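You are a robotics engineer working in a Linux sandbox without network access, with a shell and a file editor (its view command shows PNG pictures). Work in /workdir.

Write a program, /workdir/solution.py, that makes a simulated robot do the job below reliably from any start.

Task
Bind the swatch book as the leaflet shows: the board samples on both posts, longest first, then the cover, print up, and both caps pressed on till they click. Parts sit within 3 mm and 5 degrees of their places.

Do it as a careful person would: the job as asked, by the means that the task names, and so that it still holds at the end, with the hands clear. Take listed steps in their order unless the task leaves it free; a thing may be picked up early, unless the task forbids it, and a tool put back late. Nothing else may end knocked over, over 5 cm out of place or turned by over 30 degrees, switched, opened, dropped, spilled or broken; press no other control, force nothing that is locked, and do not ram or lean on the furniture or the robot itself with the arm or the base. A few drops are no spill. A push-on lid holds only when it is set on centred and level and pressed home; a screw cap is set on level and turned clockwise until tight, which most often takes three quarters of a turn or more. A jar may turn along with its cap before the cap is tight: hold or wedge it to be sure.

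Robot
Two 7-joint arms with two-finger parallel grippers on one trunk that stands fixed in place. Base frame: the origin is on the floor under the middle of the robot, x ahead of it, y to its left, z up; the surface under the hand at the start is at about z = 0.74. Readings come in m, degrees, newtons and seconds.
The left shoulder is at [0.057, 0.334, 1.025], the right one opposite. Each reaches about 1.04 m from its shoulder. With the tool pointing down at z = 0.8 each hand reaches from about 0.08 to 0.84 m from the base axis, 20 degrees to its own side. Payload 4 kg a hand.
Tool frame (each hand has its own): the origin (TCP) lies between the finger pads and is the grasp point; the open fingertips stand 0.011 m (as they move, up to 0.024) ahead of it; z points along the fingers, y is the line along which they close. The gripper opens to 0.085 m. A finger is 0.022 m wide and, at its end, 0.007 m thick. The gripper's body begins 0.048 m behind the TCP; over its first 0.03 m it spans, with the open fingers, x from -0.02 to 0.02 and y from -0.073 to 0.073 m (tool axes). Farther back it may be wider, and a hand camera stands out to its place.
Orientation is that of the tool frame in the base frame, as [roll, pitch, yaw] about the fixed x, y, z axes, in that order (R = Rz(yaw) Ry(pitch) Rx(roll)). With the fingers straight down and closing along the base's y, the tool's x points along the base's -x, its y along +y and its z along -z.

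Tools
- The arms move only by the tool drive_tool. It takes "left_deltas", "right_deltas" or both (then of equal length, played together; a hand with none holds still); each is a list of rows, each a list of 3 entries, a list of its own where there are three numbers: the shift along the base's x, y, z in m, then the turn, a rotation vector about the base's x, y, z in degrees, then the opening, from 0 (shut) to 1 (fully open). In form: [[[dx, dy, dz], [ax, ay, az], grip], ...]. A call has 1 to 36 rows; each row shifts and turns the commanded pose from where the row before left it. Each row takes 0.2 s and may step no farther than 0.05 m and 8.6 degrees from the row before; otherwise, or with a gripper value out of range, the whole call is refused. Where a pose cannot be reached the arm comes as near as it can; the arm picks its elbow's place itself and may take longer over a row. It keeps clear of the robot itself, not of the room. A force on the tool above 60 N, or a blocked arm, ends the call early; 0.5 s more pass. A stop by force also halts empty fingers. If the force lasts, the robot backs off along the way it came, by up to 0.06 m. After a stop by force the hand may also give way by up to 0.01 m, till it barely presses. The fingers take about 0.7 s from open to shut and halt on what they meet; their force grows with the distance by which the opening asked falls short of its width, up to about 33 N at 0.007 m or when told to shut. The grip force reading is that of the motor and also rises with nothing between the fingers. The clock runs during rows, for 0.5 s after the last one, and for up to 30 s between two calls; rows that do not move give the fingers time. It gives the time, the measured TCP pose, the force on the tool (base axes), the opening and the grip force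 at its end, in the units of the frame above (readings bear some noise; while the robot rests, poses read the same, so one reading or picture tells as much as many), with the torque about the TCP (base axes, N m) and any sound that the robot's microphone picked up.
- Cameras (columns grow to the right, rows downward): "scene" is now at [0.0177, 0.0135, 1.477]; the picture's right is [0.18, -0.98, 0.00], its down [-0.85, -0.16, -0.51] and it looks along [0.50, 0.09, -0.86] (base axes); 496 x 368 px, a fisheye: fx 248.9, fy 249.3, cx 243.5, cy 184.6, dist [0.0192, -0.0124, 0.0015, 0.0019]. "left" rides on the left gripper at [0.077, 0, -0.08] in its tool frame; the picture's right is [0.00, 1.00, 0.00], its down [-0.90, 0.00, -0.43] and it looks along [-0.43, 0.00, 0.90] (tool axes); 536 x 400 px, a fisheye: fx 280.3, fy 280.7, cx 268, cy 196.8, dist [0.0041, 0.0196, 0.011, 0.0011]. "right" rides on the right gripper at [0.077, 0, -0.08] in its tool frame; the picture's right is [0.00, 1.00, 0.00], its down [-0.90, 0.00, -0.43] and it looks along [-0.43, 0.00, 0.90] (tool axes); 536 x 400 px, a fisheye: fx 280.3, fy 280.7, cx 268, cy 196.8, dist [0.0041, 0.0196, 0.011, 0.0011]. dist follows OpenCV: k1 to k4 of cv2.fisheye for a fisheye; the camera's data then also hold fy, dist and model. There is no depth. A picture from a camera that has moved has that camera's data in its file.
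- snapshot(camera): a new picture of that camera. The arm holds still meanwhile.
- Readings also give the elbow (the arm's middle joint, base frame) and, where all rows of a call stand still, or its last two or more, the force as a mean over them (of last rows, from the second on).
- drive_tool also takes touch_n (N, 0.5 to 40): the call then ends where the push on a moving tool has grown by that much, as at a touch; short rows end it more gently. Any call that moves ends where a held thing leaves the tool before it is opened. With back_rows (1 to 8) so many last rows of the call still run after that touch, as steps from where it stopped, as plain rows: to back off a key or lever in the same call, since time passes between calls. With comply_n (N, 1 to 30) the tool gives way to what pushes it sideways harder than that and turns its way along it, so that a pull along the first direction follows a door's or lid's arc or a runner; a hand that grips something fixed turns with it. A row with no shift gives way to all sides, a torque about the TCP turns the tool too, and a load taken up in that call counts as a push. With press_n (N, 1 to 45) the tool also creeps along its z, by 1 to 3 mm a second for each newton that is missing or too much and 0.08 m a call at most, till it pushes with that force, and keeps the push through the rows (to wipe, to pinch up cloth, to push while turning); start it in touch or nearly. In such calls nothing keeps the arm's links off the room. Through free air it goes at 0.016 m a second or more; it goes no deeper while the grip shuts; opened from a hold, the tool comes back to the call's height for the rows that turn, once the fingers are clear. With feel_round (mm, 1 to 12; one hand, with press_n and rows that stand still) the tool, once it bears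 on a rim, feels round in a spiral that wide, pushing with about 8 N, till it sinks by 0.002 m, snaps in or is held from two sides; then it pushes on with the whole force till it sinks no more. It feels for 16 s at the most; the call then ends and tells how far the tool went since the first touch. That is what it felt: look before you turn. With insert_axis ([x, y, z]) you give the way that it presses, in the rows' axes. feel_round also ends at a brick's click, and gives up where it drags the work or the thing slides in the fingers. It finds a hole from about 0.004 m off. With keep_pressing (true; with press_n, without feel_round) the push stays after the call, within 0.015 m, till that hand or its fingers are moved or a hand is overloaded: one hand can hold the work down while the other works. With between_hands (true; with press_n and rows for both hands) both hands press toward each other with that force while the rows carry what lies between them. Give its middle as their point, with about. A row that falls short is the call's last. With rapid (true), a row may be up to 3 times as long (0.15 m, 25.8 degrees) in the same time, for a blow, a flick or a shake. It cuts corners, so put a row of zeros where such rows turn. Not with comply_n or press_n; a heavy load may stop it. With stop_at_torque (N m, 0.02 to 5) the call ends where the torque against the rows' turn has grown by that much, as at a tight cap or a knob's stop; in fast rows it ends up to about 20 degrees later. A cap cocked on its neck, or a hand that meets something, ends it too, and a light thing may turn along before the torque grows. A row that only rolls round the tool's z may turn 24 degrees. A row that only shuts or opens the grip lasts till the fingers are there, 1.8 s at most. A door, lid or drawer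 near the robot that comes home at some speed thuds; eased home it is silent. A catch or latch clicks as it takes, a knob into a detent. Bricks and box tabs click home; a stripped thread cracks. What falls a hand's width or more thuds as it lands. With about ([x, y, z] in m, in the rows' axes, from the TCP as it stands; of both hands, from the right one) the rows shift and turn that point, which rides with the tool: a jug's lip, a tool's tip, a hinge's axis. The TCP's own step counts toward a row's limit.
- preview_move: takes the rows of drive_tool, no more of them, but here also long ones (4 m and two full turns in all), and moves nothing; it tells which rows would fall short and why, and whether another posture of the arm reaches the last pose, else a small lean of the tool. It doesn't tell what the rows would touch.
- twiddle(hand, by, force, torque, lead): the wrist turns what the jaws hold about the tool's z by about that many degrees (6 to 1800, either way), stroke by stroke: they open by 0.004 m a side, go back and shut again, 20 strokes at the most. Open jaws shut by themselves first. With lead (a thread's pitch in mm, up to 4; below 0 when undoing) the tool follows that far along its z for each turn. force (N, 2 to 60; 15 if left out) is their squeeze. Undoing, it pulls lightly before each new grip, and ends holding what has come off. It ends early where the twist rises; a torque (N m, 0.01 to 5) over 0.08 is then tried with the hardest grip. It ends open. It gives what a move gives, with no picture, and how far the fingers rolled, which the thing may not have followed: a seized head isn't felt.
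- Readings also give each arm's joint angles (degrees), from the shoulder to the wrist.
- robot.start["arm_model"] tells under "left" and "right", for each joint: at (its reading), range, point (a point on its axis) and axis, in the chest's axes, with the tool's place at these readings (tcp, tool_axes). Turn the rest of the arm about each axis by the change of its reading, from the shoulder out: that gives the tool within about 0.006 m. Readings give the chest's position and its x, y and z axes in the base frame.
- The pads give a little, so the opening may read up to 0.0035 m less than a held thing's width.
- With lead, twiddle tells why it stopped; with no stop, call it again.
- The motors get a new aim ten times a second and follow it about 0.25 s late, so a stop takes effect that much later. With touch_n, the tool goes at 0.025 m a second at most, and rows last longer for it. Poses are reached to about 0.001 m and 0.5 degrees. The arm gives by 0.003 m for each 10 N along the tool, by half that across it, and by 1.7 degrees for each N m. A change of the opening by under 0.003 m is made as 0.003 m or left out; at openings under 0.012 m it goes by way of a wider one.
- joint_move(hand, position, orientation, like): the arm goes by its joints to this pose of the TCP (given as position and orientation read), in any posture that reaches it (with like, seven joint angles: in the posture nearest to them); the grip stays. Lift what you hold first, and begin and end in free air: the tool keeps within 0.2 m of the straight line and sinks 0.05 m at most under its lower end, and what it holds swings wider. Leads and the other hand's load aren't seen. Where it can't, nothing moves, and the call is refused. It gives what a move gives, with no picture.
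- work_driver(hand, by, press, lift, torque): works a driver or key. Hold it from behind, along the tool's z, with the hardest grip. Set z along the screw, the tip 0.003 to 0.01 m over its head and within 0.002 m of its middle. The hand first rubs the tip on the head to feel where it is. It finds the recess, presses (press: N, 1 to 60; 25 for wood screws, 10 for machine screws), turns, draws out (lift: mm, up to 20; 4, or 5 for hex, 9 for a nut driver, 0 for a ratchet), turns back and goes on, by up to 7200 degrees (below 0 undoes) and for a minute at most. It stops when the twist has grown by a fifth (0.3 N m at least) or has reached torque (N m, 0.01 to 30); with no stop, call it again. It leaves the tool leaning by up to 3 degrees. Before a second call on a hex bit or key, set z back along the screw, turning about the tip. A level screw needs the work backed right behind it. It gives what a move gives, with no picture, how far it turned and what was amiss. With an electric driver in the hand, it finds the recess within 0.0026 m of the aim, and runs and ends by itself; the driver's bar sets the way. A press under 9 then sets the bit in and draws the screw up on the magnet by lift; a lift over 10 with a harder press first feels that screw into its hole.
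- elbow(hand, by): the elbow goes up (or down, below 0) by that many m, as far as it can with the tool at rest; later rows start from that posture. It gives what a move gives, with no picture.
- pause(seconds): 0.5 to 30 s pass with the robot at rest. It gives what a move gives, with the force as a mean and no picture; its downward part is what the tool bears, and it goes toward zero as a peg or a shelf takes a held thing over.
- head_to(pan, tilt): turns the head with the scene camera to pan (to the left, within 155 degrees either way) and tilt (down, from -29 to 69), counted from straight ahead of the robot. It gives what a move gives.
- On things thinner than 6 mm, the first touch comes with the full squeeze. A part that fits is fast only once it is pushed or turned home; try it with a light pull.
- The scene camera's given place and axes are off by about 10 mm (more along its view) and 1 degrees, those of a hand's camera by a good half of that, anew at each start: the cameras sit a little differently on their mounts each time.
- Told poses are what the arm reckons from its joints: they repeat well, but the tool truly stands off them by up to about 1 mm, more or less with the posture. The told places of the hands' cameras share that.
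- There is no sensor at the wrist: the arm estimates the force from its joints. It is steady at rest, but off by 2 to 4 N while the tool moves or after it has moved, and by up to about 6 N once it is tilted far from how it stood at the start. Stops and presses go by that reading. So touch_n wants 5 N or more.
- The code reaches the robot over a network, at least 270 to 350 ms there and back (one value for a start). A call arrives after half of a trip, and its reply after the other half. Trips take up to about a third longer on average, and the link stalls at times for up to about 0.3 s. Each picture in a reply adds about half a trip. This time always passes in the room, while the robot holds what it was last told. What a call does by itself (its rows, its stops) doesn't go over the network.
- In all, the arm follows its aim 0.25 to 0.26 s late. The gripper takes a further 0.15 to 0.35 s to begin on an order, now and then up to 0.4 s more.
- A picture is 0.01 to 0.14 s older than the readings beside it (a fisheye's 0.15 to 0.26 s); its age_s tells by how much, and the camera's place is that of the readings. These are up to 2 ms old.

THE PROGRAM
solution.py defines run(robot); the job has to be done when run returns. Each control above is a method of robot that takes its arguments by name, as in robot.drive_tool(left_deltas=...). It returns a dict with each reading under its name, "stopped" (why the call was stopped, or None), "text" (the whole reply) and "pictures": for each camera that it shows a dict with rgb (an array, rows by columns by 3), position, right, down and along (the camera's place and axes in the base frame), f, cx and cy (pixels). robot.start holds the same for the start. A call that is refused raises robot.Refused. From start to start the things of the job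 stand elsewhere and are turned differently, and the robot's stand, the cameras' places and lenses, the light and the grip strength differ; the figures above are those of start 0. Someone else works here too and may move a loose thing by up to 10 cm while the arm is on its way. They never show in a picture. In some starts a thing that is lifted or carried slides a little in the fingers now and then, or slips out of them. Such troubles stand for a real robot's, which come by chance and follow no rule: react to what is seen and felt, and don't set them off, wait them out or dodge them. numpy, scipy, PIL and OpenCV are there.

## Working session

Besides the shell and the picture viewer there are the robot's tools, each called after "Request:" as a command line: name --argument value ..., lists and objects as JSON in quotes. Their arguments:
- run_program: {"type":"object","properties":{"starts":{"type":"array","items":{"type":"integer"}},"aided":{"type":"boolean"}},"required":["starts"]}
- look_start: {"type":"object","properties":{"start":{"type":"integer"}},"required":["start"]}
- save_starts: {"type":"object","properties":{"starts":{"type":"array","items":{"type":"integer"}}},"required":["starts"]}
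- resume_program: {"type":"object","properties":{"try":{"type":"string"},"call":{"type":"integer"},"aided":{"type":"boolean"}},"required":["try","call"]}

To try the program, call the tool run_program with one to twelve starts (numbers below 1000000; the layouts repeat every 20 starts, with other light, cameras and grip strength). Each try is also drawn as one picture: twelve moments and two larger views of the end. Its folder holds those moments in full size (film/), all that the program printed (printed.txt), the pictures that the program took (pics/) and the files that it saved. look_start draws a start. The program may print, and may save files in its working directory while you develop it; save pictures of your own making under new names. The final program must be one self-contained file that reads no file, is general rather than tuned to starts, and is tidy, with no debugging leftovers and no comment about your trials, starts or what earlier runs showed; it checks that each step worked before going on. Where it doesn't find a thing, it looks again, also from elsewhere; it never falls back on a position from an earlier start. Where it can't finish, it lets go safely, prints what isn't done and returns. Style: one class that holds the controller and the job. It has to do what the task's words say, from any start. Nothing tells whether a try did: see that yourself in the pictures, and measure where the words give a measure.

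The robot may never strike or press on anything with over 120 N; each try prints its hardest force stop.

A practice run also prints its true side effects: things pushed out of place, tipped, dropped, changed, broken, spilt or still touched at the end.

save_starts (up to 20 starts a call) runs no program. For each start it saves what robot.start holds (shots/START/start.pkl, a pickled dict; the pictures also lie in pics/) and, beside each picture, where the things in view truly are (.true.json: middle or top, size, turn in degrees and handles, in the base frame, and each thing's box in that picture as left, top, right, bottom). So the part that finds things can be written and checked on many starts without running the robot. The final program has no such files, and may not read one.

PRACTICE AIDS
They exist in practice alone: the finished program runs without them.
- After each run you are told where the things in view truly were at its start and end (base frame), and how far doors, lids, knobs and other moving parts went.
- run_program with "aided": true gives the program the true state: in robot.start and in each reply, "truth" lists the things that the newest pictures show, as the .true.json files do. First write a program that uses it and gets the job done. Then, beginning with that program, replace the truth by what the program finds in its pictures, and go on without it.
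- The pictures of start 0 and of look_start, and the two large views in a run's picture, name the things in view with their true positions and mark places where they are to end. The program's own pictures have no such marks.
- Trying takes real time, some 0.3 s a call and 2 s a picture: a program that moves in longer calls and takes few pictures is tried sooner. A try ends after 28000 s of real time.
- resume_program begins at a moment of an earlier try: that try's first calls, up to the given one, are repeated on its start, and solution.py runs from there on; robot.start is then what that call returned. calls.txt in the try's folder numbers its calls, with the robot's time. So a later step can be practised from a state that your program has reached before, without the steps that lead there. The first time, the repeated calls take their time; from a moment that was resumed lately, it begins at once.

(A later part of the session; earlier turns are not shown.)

View /workdir/dev/v/a.png

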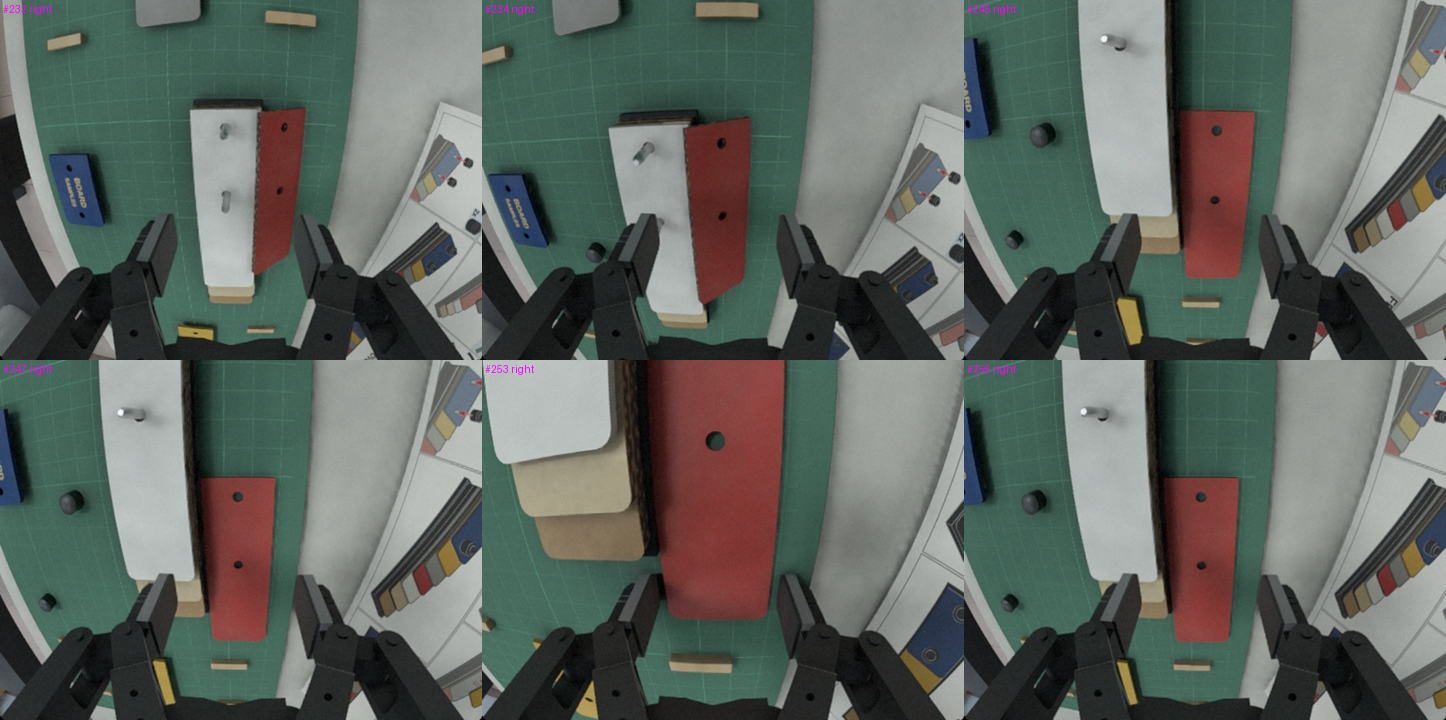

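```bash
cd /workdir && wc -l dev/p1_vision.py dev/p2_job.py && cat dev/mk.sh && cat dev/p1_vision.py | sed -n 1,420p
```

```text
  662 dev/p1_vision.py
  859 dev/p2_job.py
 1521 total
#!/bin/sh
# mk.sh final | dev [extra.py]
cd /workdir
if [ "$1" = final ]; then cat dev/p1_vision.py dev/p2_job.py > solution.py; else cat dev/p1_vision.py dev/p2_job.py dev/p3_dev.py $2 > solution.py; fi
python3 -c "import solution" && wc -l solution.py
"""Bind the swatch book: six board samples and the cover onto two posts, then two caps.

Lengths are in metres and poses are 4 x 4 matrices in the base frame. The frame of a board or of
the back lies on its underside, midway between the holes or posts, with x toward the far end. The
frame of a cap lies at its middle, with z from the open end to the dome. Each hand touches the mat
once, and its readings are then raised or lowered so that the mat's top is at MAT_TOP.
"""
from collections import namedtuple
from itertools import islice, product
from types import SimpleNamespace

import cv2
import numpy as np
from numpy.linalg import inv, norm
from scipy.spatial.transform import Rotation


# ---------------------------------------------------------------- poses

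def frame(position=(0, 0, 0), rotation=np.eye(3)):
    pose = np.eye(4)
    pose[:3, :3], pose[:3, 3] = rotation, position
    return pose


def shift(x=0.0, y=0.0, z=0.0):
    return frame((x, y, z))


def turn(x=0.0, y=0.0, z=0.0):
    """The turn by a rotation vector in degrees."""
    return nudge(np.radians([0, 0, 0, x, y, z]))


def nudge(step):
    """The pose for a shift and a rotation vector in radians."""
    return frame(step[:3], cv2.Rodrigues(np.array(step[3:6], float))[0])


def apply(pose, points):
    return np.asarray(points) @ pose[:3, :3].T + pose[:3, 3]


def unit(vectors):
    return vectors / (norm(vectors, axis=-1, keepdims=True) + 1e-12)


def heading(pose):
    return np.degrees(np.arctan2(pose[1, 0], pose[0, 0]))


def lean(pose):
    """Degrees between a pose's z and straight up."""
    return np.degrees(np.arccos(np.clip(pose[2, 2], -1, 1)))


def level(pose, height=None):
    """The same place and heading, lying flat."""
    return shift(*pose[:2, 3], pose[2, 3] if height is None else height) @ turn(z=heading(pose))


def at_height(pose, height):
    return shift(z=height - pose[2, 3]) @ pose


def about(point, motion):
    """The same turn, made about a point."""
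    return frame(point) @ motion @ inv(frame(point))


def turn_between(a, b):
    """The rotation vector in degrees, in base axes, from one pose to another."""
    return Rotation.from_matrix(b[:3, :3] @ a[:3, :3].T).as_rotvec(degrees=True)


def close(a, b, distance, degrees=180):
    return norm(a[:3, 3] - b[:3, 3]) <= distance and norm(turn_between(a, b)) <= degrees


def pointing(position, yaw, pitch=0.0):
    """A tool pose with the fingers down. Yaw 0 has the camera toward the robot; pitch raises it."""
    return frame(position) @ turn(z=yaw) @ FINGERS_DOWN @ turn(y=pitch)


def yaw_of(tool):
    return np.degrees(np.arctan2(-tool[0, 1], tool[1, 1])) % 360


def between(a, b, step, degrees):
    """Tool poses from a on to b. The yaw never crosses 0, where the wrists' range ends."""
    yaws = yaw_of(a), yaw_of(b)
    start = turn(z=-yaws[0]) @ frame(rotation=a[:3, :3])
    tilt = turn_between(start, turn(z=-yaws[1]) @ b)
    count = int(max(norm(b[:3, 3] - a[:3, 3]) / step, (abs(yaws[1] - yaws[0]) + norm(tilt)) / degrees)) + 1
    return [frame(a[:3, 3] + part * (b - a)[:3, 3]) @ turn(z=np.interp(part, (0, 1), yaws)) @ turn(*part * tilt) @ start
            for part in np.arange(1, count + 1) / count]


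# ---------------------------------------------------------------- the kit and the gripper

# lead: from the frame's origin to the square end. colour: in a picture balanced on the mat.
Part = namedtuple("Part", "name length width thickness lead colour")
SAMPLES = [
    Part("honeycomb sample", 0.232, 0.052, 0.010, 0.042, (136, 110, 79)),
    Part("double wall sample", 0.208, 0.052, 0.007, 0.042, (156, 139, 111)),
    Part("foam sample", 0.184, 0.052, 0.005, 0.042, (191, 190, 189)),
    Part("red flute sample", 0.160, 0.052, 0.004, 0.042, (137, 49, 45)),
    Part("grey chip sample", 0.136, 0.052, 0.004, 0.042, (112, 112, 109)),
    Part("gold foil sample", 0.112, 0.052, 0.004, 0.042, (165, 130, 48)),
]
COVER = Part("cover", 0.084, 0.052, 0.005, 0.042, (42, 59, 99))
BOARDS = sorted(SAMPLES, key=lambda part: -part.length) + [COVER]
BACK = Part("back", 0.240, 0.058, 0.008, 0.046, (41, 43, 47))
MAT = Part("mat", 0.760, 0.320, 0.008, 0.380, (57, 90, 76))
CAP = Part("cap", 0.0178, 0.0178, 0.015, 0.0089, (50, 52, 55))
POSTS = (-0.028, 0.028)
POST_TOP, HOLE_RADIUS, CORNER = 0.057, 0.0037, 0.008
BORE_RADIUS, DOME = 0.0032, 0.0025
BATTEN_HEIGHT = 0.008
TABLE = 0.74
MAT_TOP = TABLE + MAT.thickness

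FULL_GAP = 0.085
MOUNT = shift(0.0768, 0, -0.0789) @ turn(z=90) @ turn(x=-25.5)
FINGERS_DOWN = turn(y=180)


def finger_reach(gap):
    """How far the fingertips stand ahead of the TCP at this opening."""
    return float(np.interp(gap, [0, 0.018, 0.0336, 0.043, 0.052, 0.060, 0.0685, 0.077, 0.085],
                           [0.0242, 0.0243, 0.0231, 0.0221, 0.0207, 0.0190, 0.0168, 0.0140, 0.0106]))


def solid(part, pose, height=None):
    """A part's bounding box: its pose, lowest corner and highest corner."""
    low = np.array([-part.lead, -part.width / 2, 0])
    return pose, low, low + [part.length, part.width, height or part.thickness]


def face_of(part):
    """The middle of a part's top, in its own frame."""
    return shift(part.length / 2 - part.lead, 0, part.thickness)


def underside(part, pose):
    """Points all along the lower edges of a board's long sides."""
    return apply(pose, [(x - part.lead, y * part.width / 2, 0) for x in np.linspace(0, part.length, 12) for y in (-1, 1)])


def gripper_boxes(tool, gap):
    """Boxes round the fingertips, finger backs, links and body."""
    tip, half = finger_reach(gap), gap / 2
    boxes = [(tool, np.array([-0.02, -0.073, -0.078]), np.array([0.02, 0.073, -0.048]))]
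    for width, inner, outer, near, far in ((0.011, half, half + 0.008, tip - 0.014, tip),
                                           (0.011, half, half + 0.016, tip - 0.032, tip - 0.014),
                                           (0.015, half - 0.002, half + 0.021, tip - 0.042, tip - 0.032),
                                           (0.019, half - 0.002, min(half + 0.042, 0.073), -0.048, tip - 0.042)):
        boxes.append((tool, np.array([-width, inner, near]), np.array([width, outer, far])))
        boxes.append((tool, np.array([-width, -outer, near]), np.array([width, -inner, far])))
    return boxes


def leaflet_box(mat):
    """The space behind the mat where the leaflet leans."""
    return mat @ shift(y=MAT.width / 2 + 0.02) @ turn(x=-27), np.array([-0.6, 0, -0.2]), np.array([0.6, 0.5, 0.3])


def gripper_skin(gap):
    """Points all over the fingers, body, camera and wrist, in the tool's frame."""
    boxes = [box[1:] for box in gripper_boxes(np.eye(4), gap)]
    boxes += [((0.02, -0.025, -0.12), (0.1, 0.025, -0.065)), ((-0.045, -0.045, -0.3), (0.045, 0.045, -0.078))]
    return np.vstack([np.reshape(np.meshgrid(*np.linspace(low, high, 4).T), (3, -1)).T for low, high in boxes])


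def distance_to(box, points):
    """From the nearest of the points to a box; below 0 inside it."""
    pose, low, high = box
    beyond = abs(apply(inv(pose), points) - (low + high) / 2) - (high - low) / 2
    return (norm(np.maximum(beyond, 0), axis=1) + np.minimum(beyond.max(1), 0)).min()


# ---------------------------------------------------------------- pictures

GAMMA = 1.6


def tone(rgb):
    """Log brightness, red over green, and blue over green."""
    log = np.log(np.maximum(rgb, 0) + 10.0)
    return np.stack([log.mean(-1), log[..., 0] - log[..., 1], log[..., 2] - log[..., 1]], -1)


def likeness(rgb, colour, shading=0.22):
    """From 0 to 1: how well the pixels match a colour, allowing for so much shading."""
    wanted = tone(np.array(colour, float))
    spread = 0.07 + 0.12 * norm(wanted[1:])
    return np.exp(-0.5 * (((tone(rgb) - wanted) / [shading, spread, spread]) ** 2).sum(-1))


def make_view(picture, error):
    """A picture, balanced on the mat's green. error is the shared error of that camera's mount."""
    rgb = cv2.GaussianBlur(picture["rgb"].astype(np.float32), (0, 0), 0.5)
    green = (rgb[..., 1] > 1.25 * rgb[..., 0]) & (rgb[..., 1] > 1.05 * rgb[..., 2]) & (rgb[..., 1] > 40)
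    if green.sum() > 1500:
        rgb *= MAT.colour / np.median(rgb[green], axis=0)
    axes = Rotation.from_matrix(np.array([picture["right"], picture["down"], picture["along"]]).T)
    return SimpleNamespace(rgb=rgb, camera=frame(picture["position"], axes.as_matrix()), error=error,
                           focal=np.array([picture["f"], picture.get("fy", picture["f"])]),
                           centre=np.array([picture["cx"], picture["cy"]]),
                           dist=np.array(picture.get("dist", np.zeros(4))), tool=None, blockers=[])


def eye(view):
    return (view.camera @ nudge(view.error))[:3, 3]


def project(view, points, error=None):
    error = view.error if error is None else error
    camera = view.camera @ nudge(error)
    local = (points - camera[:3, 3]) @ camera[:3, :3]
    radius = np.hypot(local[..., 0], local[..., 1]) + 1e-12
    angle = np.arctan2(radius, local[..., 2])
    bent = angle * np.polyval([*view.dist[::-1], 1], angle ** 2)
    return local[..., :2] * (bent / radius)[..., None] * view.focal + view.centre


def pixels(view, spots):
    """The colours at picture places of any shape."""
    flat = spots.reshape(len(spots), -1, 2).astype(np.float32)
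    rgb = cv2.remap(view.rgb, flat[..., 0], flat[..., 1], cv2.INTER_CUBIC, borderMode=cv2.BORDER_REPLICATE)
    return rgb.reshape(*spots.shape[:-1], 3)


def in_sight(view, points, blockers=(), margin=0.0015):
    """Which points lie in the picture with neither the gripper nor one of the boxes before them."""
    spots = project(view, points)
    clear = ((spots > 4) & (spots < np.array(view.rgb.shape[1::-1]) - 5)).all(-1)
    for pose, low, high in [*view.blockers, *blockers]:
        start = apply(inv(pose), eye(view))
        way = apply(inv(pose), points) - start + 1e-12
        a, b = (low - margin - start) / way, (high + margin - start) / way
        enters, leaves = np.minimum(a, b).max(-1), np.maximum(a, b).min(-1)
        clear &= (enters > leaves) | (enters > 1) | (leaves < 0)
    return clear


def overhead(view, plane, half, step, blockers=()):
    """A square in the xy plane of a pose as seen from above: its points, colours and what is in sight."""
    steps = np.arange(-round(half / step), round(half / step) + 1) * step
    points = apply(plane, np.stack([*np.meshgrid(steps, steps), np.zeros((len(steps),) * 2)], -1))
    return points, pixels(view, project(view, points)), in_sight(view, points, blockers)


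# ---------------------------------------------------------------- outlines

def stroke(start, end, spacing):
    """Points and tangents along a straight edge."""
    start, end = np.array(start, float), np.array(end, float)
    count = max(2, int(norm(end - start) / spacing))
    return start + np.outer((np.arange(count) + 0.5) / count, end - start), np.tile(unit(end - start), (count, 1))


def circle(radius, height, count):
    angles = np.arange(count) * 2 * np.pi / count
    return np.c_[radius * np.cos(angles), radius * np.sin(angles), np.full(count, height)]


def rim(radius, height, x=0.0, count=20):
    """Points and tangents round a hole, clockwise from above."""
    points = circle(radius, height, count)
    return points + [x, 0, 0], unit(np.cross(points, [0, 0, 1]))


def cap_outline(pose, view):
    """A cap's silhouette, and the rims within it that face the camera."""
    radius, half, camera = CAP.width / 2, CAP.thickness / 2, apply(inv(pose), eye(view))
    cloud = np.vstack([circle(radius, -half, 32), circle(radius, half - DOME, 32),
                       circle(0.7 * radius, half - DOME / 2, 24), circle(0.3 * radius, half - DOME / 10, 8)])
    ring = cloud[cv2.convexHull(project(view, apply(pose, cloud)).astype(np.float32), clockwise=True,
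                                returnPoints=False)[:, 0]]
    ring = np.vstack([ring, ring[:1]])
    run = np.r_[0, np.cumsum(norm(np.diff(project(view, apply(pose, ring)), axis=0), axis=1))]
    marks = (np.arange(48) + 0.5) / 48 * run[-1]
    points = np.stack([np.interp(marks, run, ring[:, axis]) for axis in range(3)], -1)
    edges = [(points, unit(np.diff(ring, axis=0))[np.searchsorted(run, marks) - 1])]
    if abs(unit(camera)[2]) > 0.4:
        points, tangents = rim(radius, half - DOME if camera[2] > 0 else -half, count=36)
        before_wall = unit(points * [1, 1, 0]) @ unit(camera) > 0.25
        edges.append((points[before_wall], tangents[before_wall]))
        if camera[2] < 0:
            edges.append(rim(BORE_RADIUS, -half, count=12))
    points, tangents = map(np.vstack, zip(*edges))
    return points, tangents, np.zeros(len(points)), np.arange(len(points)) >= len(marks)


def outline(part, pose, view):
    """A part's edges in its own frame, each running with the part on its left as the camera sees it.

    Gives points, tangents, the height of the side wall that blurs each edge, and which are rims.
    """
    if part is CAP:
        return cap_outline(pose, view)
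    camera = apply(inv(pose), eye(view))
    near, far, side, top = -part.lead, part.length - part.lead, part.width / 2, part.thickness
    cut = CORNER if part in BOARDS else 0.002
    spacing = 0.006 if part is MAT else 0.003
    arc = circle(CORNER, top, 24) + [far - CORNER, 0, 0]
    corners = [(arc[[k, k + 1, k + 2]] + [0, way * (side - CORNER), 0], unit(arc[k + 1:k + 4] - arc[k - 1:k + 2]))
               for k, way in ((2, 1), (20, -1)) if part in BOARDS]
    points, tangents = map(np.vstack, zip(
        stroke((near + 0.002, -side, top), (far - cut, -side, top), spacing),
        stroke((far, cut - side, top), (far, side - cut, top), spacing / 1.5),
        stroke((far - cut, side, top), (near + 0.002, side, top), spacing),
        stroke((near, side - 0.002, top), (near, 0.002 - side, top), spacing / 1.5),
        *corners))
    on_rim = np.zeros(len(points), bool)
    for x in POSTS if part in BOARDS else ():
        more, ways = rim(HOLE_RADIUS, top, x)
        points, tangents, on_rim = np.vstack([points, more]), np.vstack([tangents, ways]), np.r_[on_rim, [True] * len(more)]
    wall = top * (((camera - points) * np.cross(tangents, [0, 0, 1])).sum(1) > 0) * (part is not MAT)
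    if part is BACK:
        points[:, 2] -= wall
        wall *= 0
    points[:, 2] -= wall / 2
    return points, tangents, wall, on_rim


def find_edges(part, pose, view, reach, blockers=()):
    """Look for a part's edges within reach of where the pose puts them."""
    points, tangents, wall, on_rim = outline(part, pose, view)
    world = apply(pose, points)
    keep = in_sight(view, world, blockers)
    if keep.sum() < 6:
        return None
    total = len(points)
    points, tangents, wall, on_rim, world = (a[keep] for a in (points, tangents, wall, on_rim, world))
    spots = project(view, world)
    along = unit(project(view, apply(pose, points + 1e-4 * tangents)) - spots)
    outward = along[:, ::-1] * [-1, 1]
    blur = abs(((project(view, world + np.outer(wall / 2, pose[:3, 2])) - spots) * outward).sum(1))
    scale = view.focal[0] / norm(world - eye(view), axis=1)
    width = np.maximum(np.where(on_rim, min(reach, 0.003), reach) * scale, 1.5) + blur
    count = int(np.ceil(2 * width.max())) + 6
    offsets = np.arange(-count, count + 1) / 2
    profile = pixels(view, spots[:, None, None] + offsets[None, :, None, None] * outward[:, None, None]
                     + np.array([-0.8, 0, 0.8])[None, None, :, None] * along[:, None, None]).mean(2)
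    light = 100 / GAMMA * (np.maximum(profile, 0) / 100) ** GAMMA
    slope = norm(light[:, 2:] - light[:, :-2], axis=2)
    inside, outside, offsets = profile[:, :-10], profile[:, 10:], offsets[5:-5]
    before, here, after = slope[:, 3:-5], slope[:, 4:-4], slope[:, 5:-3]
    lighter, redder, _ = np.moveaxis(tone(outside) - tone(inside), -1, 0)
    if part is CAP:
        fits = on_rim[:, None] | (inside.mean(-1) < 110) & ((lighter > 0.15) | (redder < -0.1))
    elif part is BACK:
        fits = (inside.mean(-1) < 95) & (tone(inside)[..., 1] > -0.25) & (redder < -0.08)
    else:
        fits = likeness(inside, part.colour, 0.4)
    merit = (fits > 0.08) * (here >= before) * (here >= after) * (here > 3) * np.sqrt(here * fits)
    merit *= np.exp(-0.5 * (offsets / width[:, None]) ** 2) * (abs(offsets) <= width[:, None] + 0.5)
    rows, best = np.arange(len(spots)), merit.argmax(1)
    before, here, after = before[rows, best], here[rows, best], after[rows, best]
    offset = offsets[best] + 0.25 * np.clip((after - before) / (2 * here - before - after + 1e-6), -1, 1)
    return SimpleNamespace(view=view, points=points, spots=spots + offset[:, None] * outward, outward=outward,
                           found=merit[rows, best] > 0, blur=blur, on_rim=on_rim, scale=scale, share=len(points) / total)


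def misfit(edges, pose, error=None):
    """Pixels from the posed outline to the edges that were found."""
    return ((project(edges.view, apply(pose, edges.points), error) - edges.spots) * edges.outward).sum(1)


def adjust(blocks, start, spread, reach, rounds=3):
    """Robust Gauss-Newton round zero. A block is (edges, its unknowns, misfit as their function)."""
    values, free = start.copy(), spread > 0
    for _ in range(rounds):
        normal, pull = np.diag(1 / np.where(free, spread, 1) ** 2), -values / np.where(free, spread, 1) ** 2
        for edges, unknowns, function in blocks:
            residual = function(values[unknowns])
            slopes = np.zeros((len(residual), len(unknowns)))
            for column in np.flatnonzero(free[unknowns]):
                slopes[:, column] = (function(values[unknowns] + 1e-6 * (np.arange(len(unknowns)) == column)) - residual) / 1e-6
            tolerance = np.maximum(0.4, reach * edges.scale / 3) + edges.blur
            weights = edges.found / (1 + (residual / tolerance) ** 2) / (tolerance + 0.2) ** 2
            normal[np.ix_(unknowns, unknowns)] += slopes.T @ (slopes * weights[:, None])
            pull[unknowns] -= slopes.T @ (weights * residual)
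        values += np.linalg.solve(normal, pull)
    return values


def fit(part, guess, views, reach, rise=0.001, tilt=0.0, blockers=()):
    """Fit a part's pose to its edges in the views, each of which may be a little off on its own.

    reach is how far off the guess may be; rise and tilt (degrees) are how far its height and lean
    may give. Gives the pose, the share of the edges and of the rims in sight that agree with it,
    the share of the outline that is in sight, and the mean miss in pixels.
    """
    def posed(values):
        return shift(*values[:3]) @ shift(*values[6:]) @ guess @ nudge([0, 0, 0, *values[3:6]])

    spread = np.r_[reach, reach, rise, np.radians([tilt, tilt]), 0 if part is CAP else reach / 0.04,
                   np.full(3 * len(views), 0.0005 if len(views) > 1 else 0)]
    values = np.zeros(len(spread))
    for width in [reach / 1.8 ** k for k in range(8) if reach / 1.8 ** k > 0.0008] + [0.0006]:
        blocks = []
        for index, view in enumerate(views):
            unknowns = np.r_[:6, 6 + 3 * index:9 + 3 * index]
            edges = find_edges(part, posed(values[unknowns]), view, width, blockers)
            if edges:
                blocks.append((edges, unknowns, lambda values, edges=edges: misfit(edges, posed(values))))
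        values = adjust(blocks, values, spread, width)
    found = SimpleNamespace(pose=posed(values[:6]), edges=0.0, rims=0.0, seen=0.0, miss=9.0, traces=[b[0] for b in blocks])
    if blocks:
        misses = np.concatenate([np.where(edges.found, abs(function(values[unknowns])) - 1.2 * edges.blur, 9)
                                 for edges, unknowns, function in blocks]).clip(0, 1.5)
        on_rim = np.concatenate([edges.on_rim for edges in found.traces])
        found.edges = (misses[~on_rim] < 0.9).sum() / max((~on_rim).sum(), 1)
        found.rims = (misses[on_rim] < 0.9).sum() / max(on_rim.sum(), 16)
        found.seen, found.miss = max(edges.share for edges in found.traces), misses.mean()
    return found
```

```bash
cd /workdir && sed -n 420,662p dev/p1_vision.py
```

```text
def calibrate(sightings):
    """The error of one camera's mount that best reconciles what several of its views show.

    A sighting is a part, its pose at rest, and its edges in one view. Also gives the share of the
    edges that agree in the end.
    """
    spread = [0.007] * 3 + [0.012] * 3 + [0.0005]
    slots, blocks = {}, []

    def slot(key, widths):
        if key not in slots:
            slots[key] = len(spread) + np.arange(len(widths))
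            spread.extend(widths)
        return slots[key]

    for part, pose, edges in sightings:
        unknowns = np.r_[:7, slot(part, [0.03, 0.03, 0.0002, 0, 0, 0.1]), slot(id(edges.view), [0.0003] * 3 + [0.0008] * 3)]

        def function(values, edges=edges, pose=pose):
            slack = edges.view.tool @ nudge(values[13:]) @ inv(edges.view.tool)
            return misfit(edges, slack @ shift(z=values[6]) @ pose @ nudge(values[7:13]), values[:6])

        blocks.append((edges, unknowns, function))
    values = np.zeros(len(spread))
    for reach in (0.03, 0.003, 0.0006):
        values = adjust(blocks, values, np.array(spread), reach)
    errors = [(abs(function(values[unknowns])) - 1.2 * edges.blur)[edges.found] for edges, unknowns, function in blocks]
    return values[:6], np.mean(np.concatenate(errors) < 0.9)


# ---------------------------------------------------------------- searching

def candidates(part, view, plane, half, blockers=(), count=3, shading=0.22):
    """Likely poses for a part whose top lies in a square of that plane, each with its score."""
    step = 0.003
    _, rgb, clear = overhead(view, plane, half, step, blockers)
    match = np.clip(4 * likeness(rgb, part.colour, shading) - 1, -1, 1) * clear
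    if (match > 0).sum() * step ** 2 < 0.25 * part.length * part.width:
        return []
    layers = np.dstack([match, tone(rgb)[..., 0], clear]).astype(np.float32)
    size, long, wide = len(match), round(part.length / step), round(part.width / step)
    padded = int(size * 1.42) | 1
    options = []
    for angle in range(0, 180, 4):
        warp = cv2.getRotationMatrix2D(((size - 1) / 2,) * 2, angle, 1)
        warp[:, 2] += (padded - size) / 2
        match, light, known = cv2.split(cv2.warpAffine(layers, warp, (padded, padded)))
        score = cv2.blur(match, (long | 1, (wide - 2) | 1))
        for axis, span, run in ((0, wide, (long | 1, 1)), (1, long, (1, wide | 1))):
            ahead, behind = np.roll(np.dstack([light, match, known]), -1, axis), np.roll(np.dstack([light, match, known]), 1, axis)
            jump = np.maximum(abs(ahead - behind)[..., 0] / 0.15, abs(ahead - behind)[..., 1] / 1.5)
            border = cv2.blur((np.minimum(jump, 1) - 0.4) * ahead[..., 2] * behind[..., 2], run)
            score += 0.25 * (np.roll(border, round(span / 2), axis) + np.roll(border, -round(span / 2), axis))
        for _ in range(2):
            _, peak, _, spot = cv2.minMaxLoc(score)
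            options.append((peak, (cv2.invertAffineTransform(warp) @ [*spot, 1] - (size - 1) / 2) * step, angle))
            cv2.circle(score, spot, wide, -1, -1)
    chosen = []
    for peak, place, angle in sorted(options, key=lambda option: -option[0]):
        if peak > 0.3 and len(chosen) < count and all(norm(place - other[1]) > 0.03 for other in chosen):
            chosen.append((peak, place, angle))
    return [(peak, plane @ shift(*place) @ turn(z=angle + flip) @ inv(face_of(part)))
            for peak, place, angle in chosen for flip in (0, 180)]


def post_contrast(pose, view):
    """How strongly the posts stand out from their surroundings where this pose of the back has them."""
    axes = apply(pose, [[x, 0, z] for x in POSTS for z in np.linspace(0.025, POST_TOP - 0.002, 12)])
    clear = in_sight(view, axes)
    if not clear.any():
        return 0.0
    sideways = 0.007 * unit(np.cross(axes - eye(view), pose[:3, 2]))
    left, middle, right = (tone(pixels(view, project(view, axes + k * sideways))) for k in (-1, 0, 1))
    return float(np.minimum(norm(middle - left, axis=1), norm(middle - right, axis=1))[clear].sum() / len(axes))


def hole_contrast(part, pose, view, blockers=()):
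    """How strongly the less distinct of the holes in sight stands out from the board round it."""
    contrasts = []
    for x in POSTS:
        place = pose @ shift(x, 0, part.thickness)
        if in_sight(view, place[None, :3, 3], blockers)[0]:
            hole, ring = (tone(pixels(view, project(view, apply(place, points)))) for points in (
                np.vstack([circle(0.001, 0, 6), circle(0.003, 0, 12)]), circle(0.008, 0, 16)))
            contrasts.append(np.percentile(norm(hole - np.median(ring, axis=0), axis=1), 75))
    return min(contrasts, default=0.0)


def looks_like(part, pose, view, blockers=()):
    """Whether the face at this pose is nearer in colour to that board than to any other; a sloping one may be in shade."""
    face = apply(pose, [(x, y, part.thickness) for x in np.linspace(0.006, part.length - 0.006, 20) - part.lead
                        for y in (-0.017, 0.017)])
    clear = in_sight(view, face, blockers)
    if not clear.any():
        return False
    colour = np.median(pixels(view, project(view, face[clear])), axis=0)
    return any(part is max(BOARDS, key=lambda board: likeness(colour * gain, board.colour, 0.5))
               for gain in (1, 1 + lean(pose) / 90))


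def print_sense(pose, view):
    """How the print reads on a cover at this pose: 1 with its taller line toward y, as it should, and -1 the other way.

    Gives 0 for a blank face, and None if it is hidden.
    """
    _, rgb, clear = overhead(view, pose @ face_of(COVER), 0.018, 0.0005)
    if not clear.all():
        return None
    red = rgb[..., 0]
    if np.mean(red > rgb[..., 2]) < 0.06:
        return 0
    ink = np.maximum(red - np.percentile(red, 35), 0).sum(1)
    return np.sign(ink @ np.sign(np.arange(len(ink)) - len(ink) // 2))


def refit(part, guess, view, blockers=(), askew=False):
    """Fit a board or the bare back near a guess; None unless it convinces."""
    rise, tilt = (0.015, 12) if askew else (0.006, 0 if part is BACK else 2)
    found = fit(part, guess, [view], 0.008, rise, tilt, blockers)
    if part is COVER and print_sense(found.pose, view) == -1:
        found = fit(part, found.pose @ turn(z=180), [view], 0.002, rise / 3, tilt / 3, blockers)
    if found.edges < 0.8 or found.seen < 0.3:
        return None
    if part in BOARDS and not looks_like(part, found.pose, view, blockers):
        return None
    if part in SAMPLES and hole_contrast(part, found.pose, view, blockers) < 0.1:
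        return None
    return found


def search(part, view, middle, half, blockers=()):
    """The best fit of a board or of the bare back in the square round middle, or None."""
    best, best_merit = None, 0
    for _, guess in candidates(part, view, frame(middle), half, blockers):
        found = refit(part, guess, view, blockers)
        if found and found.seen > 0.55:
            proof = 4 * post_contrast(found.pose, view) if part is BACK else 1 - found.miss
            merit = (found.edges + proof) * np.sqrt(found.seen)
            if proof > 0.35 and merit > best_merit:
                best, best_merit = found, merit
    return best


def patches(board, view, middle, half, blockers):
    """The middles of the largest patches of a board's colour in the square round middle: clear ones, then faint ones."""
    step = 0.004
    points, rgb, clear = overhead(view, frame(middle), half, step, blockers)
    match = cv2.GaussianBlur(likeness(rgb, board.colour, 0.35) * clear, (0, 0), (board.width / 4) / step)
    for least in (0.3, 0.12):
        labels = cv2.connectedComponents((match > least).astype(np.uint8))[1]
        for label in 1 + np.argsort(-np.bincount(labels.ravel())[1:])[:3]:
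            yield points[labels == label].mean(0)


def search_askew(board, view, middle, half, blockers, props):
    """Fits of a board that lies at any slope, on or by the props, in the square round middle."""
    camera = eye(view)
    slopes = [turn(z=way) @ turn(x=tilt) for tilt, count in ((0, 1), (20, 6), (40, 10), (60, 12))
              for way in np.arange(count) * 360 / count]
    for patch in patches(board, view, middle, half, blockers):
        ray, guesses = patch - camera, []
        for height, slope in product(middle[2] + np.array([0.01, 0.035, 0.06]), slopes):
            plane = frame(camera + ray * (height - camera[2]) / ray[2]) @ slope
            if plane[:3, 2] @ unit(ray) < -0.35:
                guesses += candidates(board, view, plane, board.length / 2 + 0.025, blockers + props, 1, 0.35)
        guesses.sort(key=lambda guess: -guess[0])
        fits = [refit(board, guess, view, blockers + props, askew=True) for _, guess in guesses[:12]]
        yield min((found for found in fits if found and found.seen > 0.55), key=lambda found: found.miss, default=None)


def on_mat(rgb):
    return (likeness(rgb, MAT.colour, 0.5) > 0.2).astype(np.uint8)


def search_mat(view):
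    """The mat's pose, with its y away from the robot, or None."""
    step = 0.004
    points, rgb, clear = overhead(view, shift(0.5, 0, MAT_TOP), 0.8, step)
    green = cv2.morphologyEx(on_mat(rgb) * clear, cv2.MORPH_OPEN, np.ones((3, 3)))
    count, labels, stats, _ = cv2.connectedComponentsWithStats(cv2.dilate(green, np.ones((9, 9))))
    if count < 2:
        return None
    spots = points[(labels == 1 + stats[1:, cv2.CC_STAT_AREA].argmax()) & (green > 0)]
    middle, sides, angle = cv2.minAreaRect(spots[:, :2].astype(np.float32))
    if not np.allclose(sorted(sides), (MAT.width, MAT.length), atol=0.07):
        return None
    return shift(*middle, TABLE) @ turn(z=(angle + 90 * (sides[1] > sides[0])) % 180 - 180)


def bare_spots(view):
    """Places on the mat with nothing within 3 cm, those nearest to the camera first."""
    step = 0.003
    points, rgb, clear = overhead(view, shift(*view.tool[:2, 3], MAT_TOP), 0.3, step)
    bare = cv2.distanceTransform(cv2.medianBlur(on_mat(rgb) * clear, 3), cv2.DIST_L2, 5) * step > 0.03
    spots = points[::5, ::5][bare[::5, ::5]]
    return spots[np.argsort(norm(spots - eye(view), axis=1))]


def cap_spots(view, middle, half, blockers=()):
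    """Round, dark and colourless patches of a cap's size in the square round middle, the best first."""
    step = 0.0015
    points, rgb, clear = overhead(view, frame(middle), half, step, blockers)
    light, red, blue = np.moveaxis(tone(rgb), -1, 0)
    dark = ((light < np.log(110)) & (red > -0.22) & (red < 0.12) & (abs(blue) < 0.22)).astype(np.float32)
    radius = np.hypot(*np.mgrid[-14:15, -14:15]) * step
    disc, ring = radius < 0.0065, (radius > 0.015) & (radius < 0.021)
    score = cv2.filter2D(dark * clear, -1, disc / disc.sum()) - cv2.filter2D(dark * clear, -1, ring / ring.sum())
    score = cv2.GaussianBlur(score, (0, 0), 1.5)
    spots = []
    while score.max() > 0.4 and len(spots) < 8:
        column, row = cv2.minMaxLoc(score)[3]
        spots.append(points[row, column])
        cv2.circle(score, (column, row), round(CAP.width / step), 0, -1)
    return spots


def bore_showing(pose, view):
    """How much darker the middle of the cap's end toward the camera is than the ring round it."""
    facing = unit(apply(inv(pose), eye(view)))[2]
    if abs(facing) < 0.6:
        return 0.0
    middle, ring = (tone(pixels(view, project(view, apply(pose, circle(radius, np.sign(facing) * height, 12)))))[:, 0]
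                    for radius, height in ((0.0015, CAP.thickness / 2), (0.0055, CAP.thickness / 2 - 0.0005)))
    return np.sign(facing) * (np.percentile(ring, 25) - np.median(middle) - 0.3)


def fit_cap(place, views, blockers=()):
    """The best fit of a cap at about this place, however it lies."""
    def doubt(found):
        return found.miss + sum(np.clip(bore_showing(found.pose, view), 0, 0.3) for view in views)

    lies = [(0, 0), (0, 180)] + [(yaw, 40) for yaw in range(0, 360, 90)] + [(yaw, 90) for yaw in range(0, 360, 30)]
    fits = []
    for reach, tried in ((0.005, lies[:2] + lies[6::3]), (0.003, lies)):
        fits += [fit(CAP, frame(place) @ turn(z=yaw) @ turn(y=tilt), views, reach, rise=0.005, tilt=20, blockers=blockers)
                 for yaw, tilt in tried]
        best = min(fits, key=doubt)
        place = best.pose[:3, 3]
        if best.edges < 0.5:
            break
    return best
```

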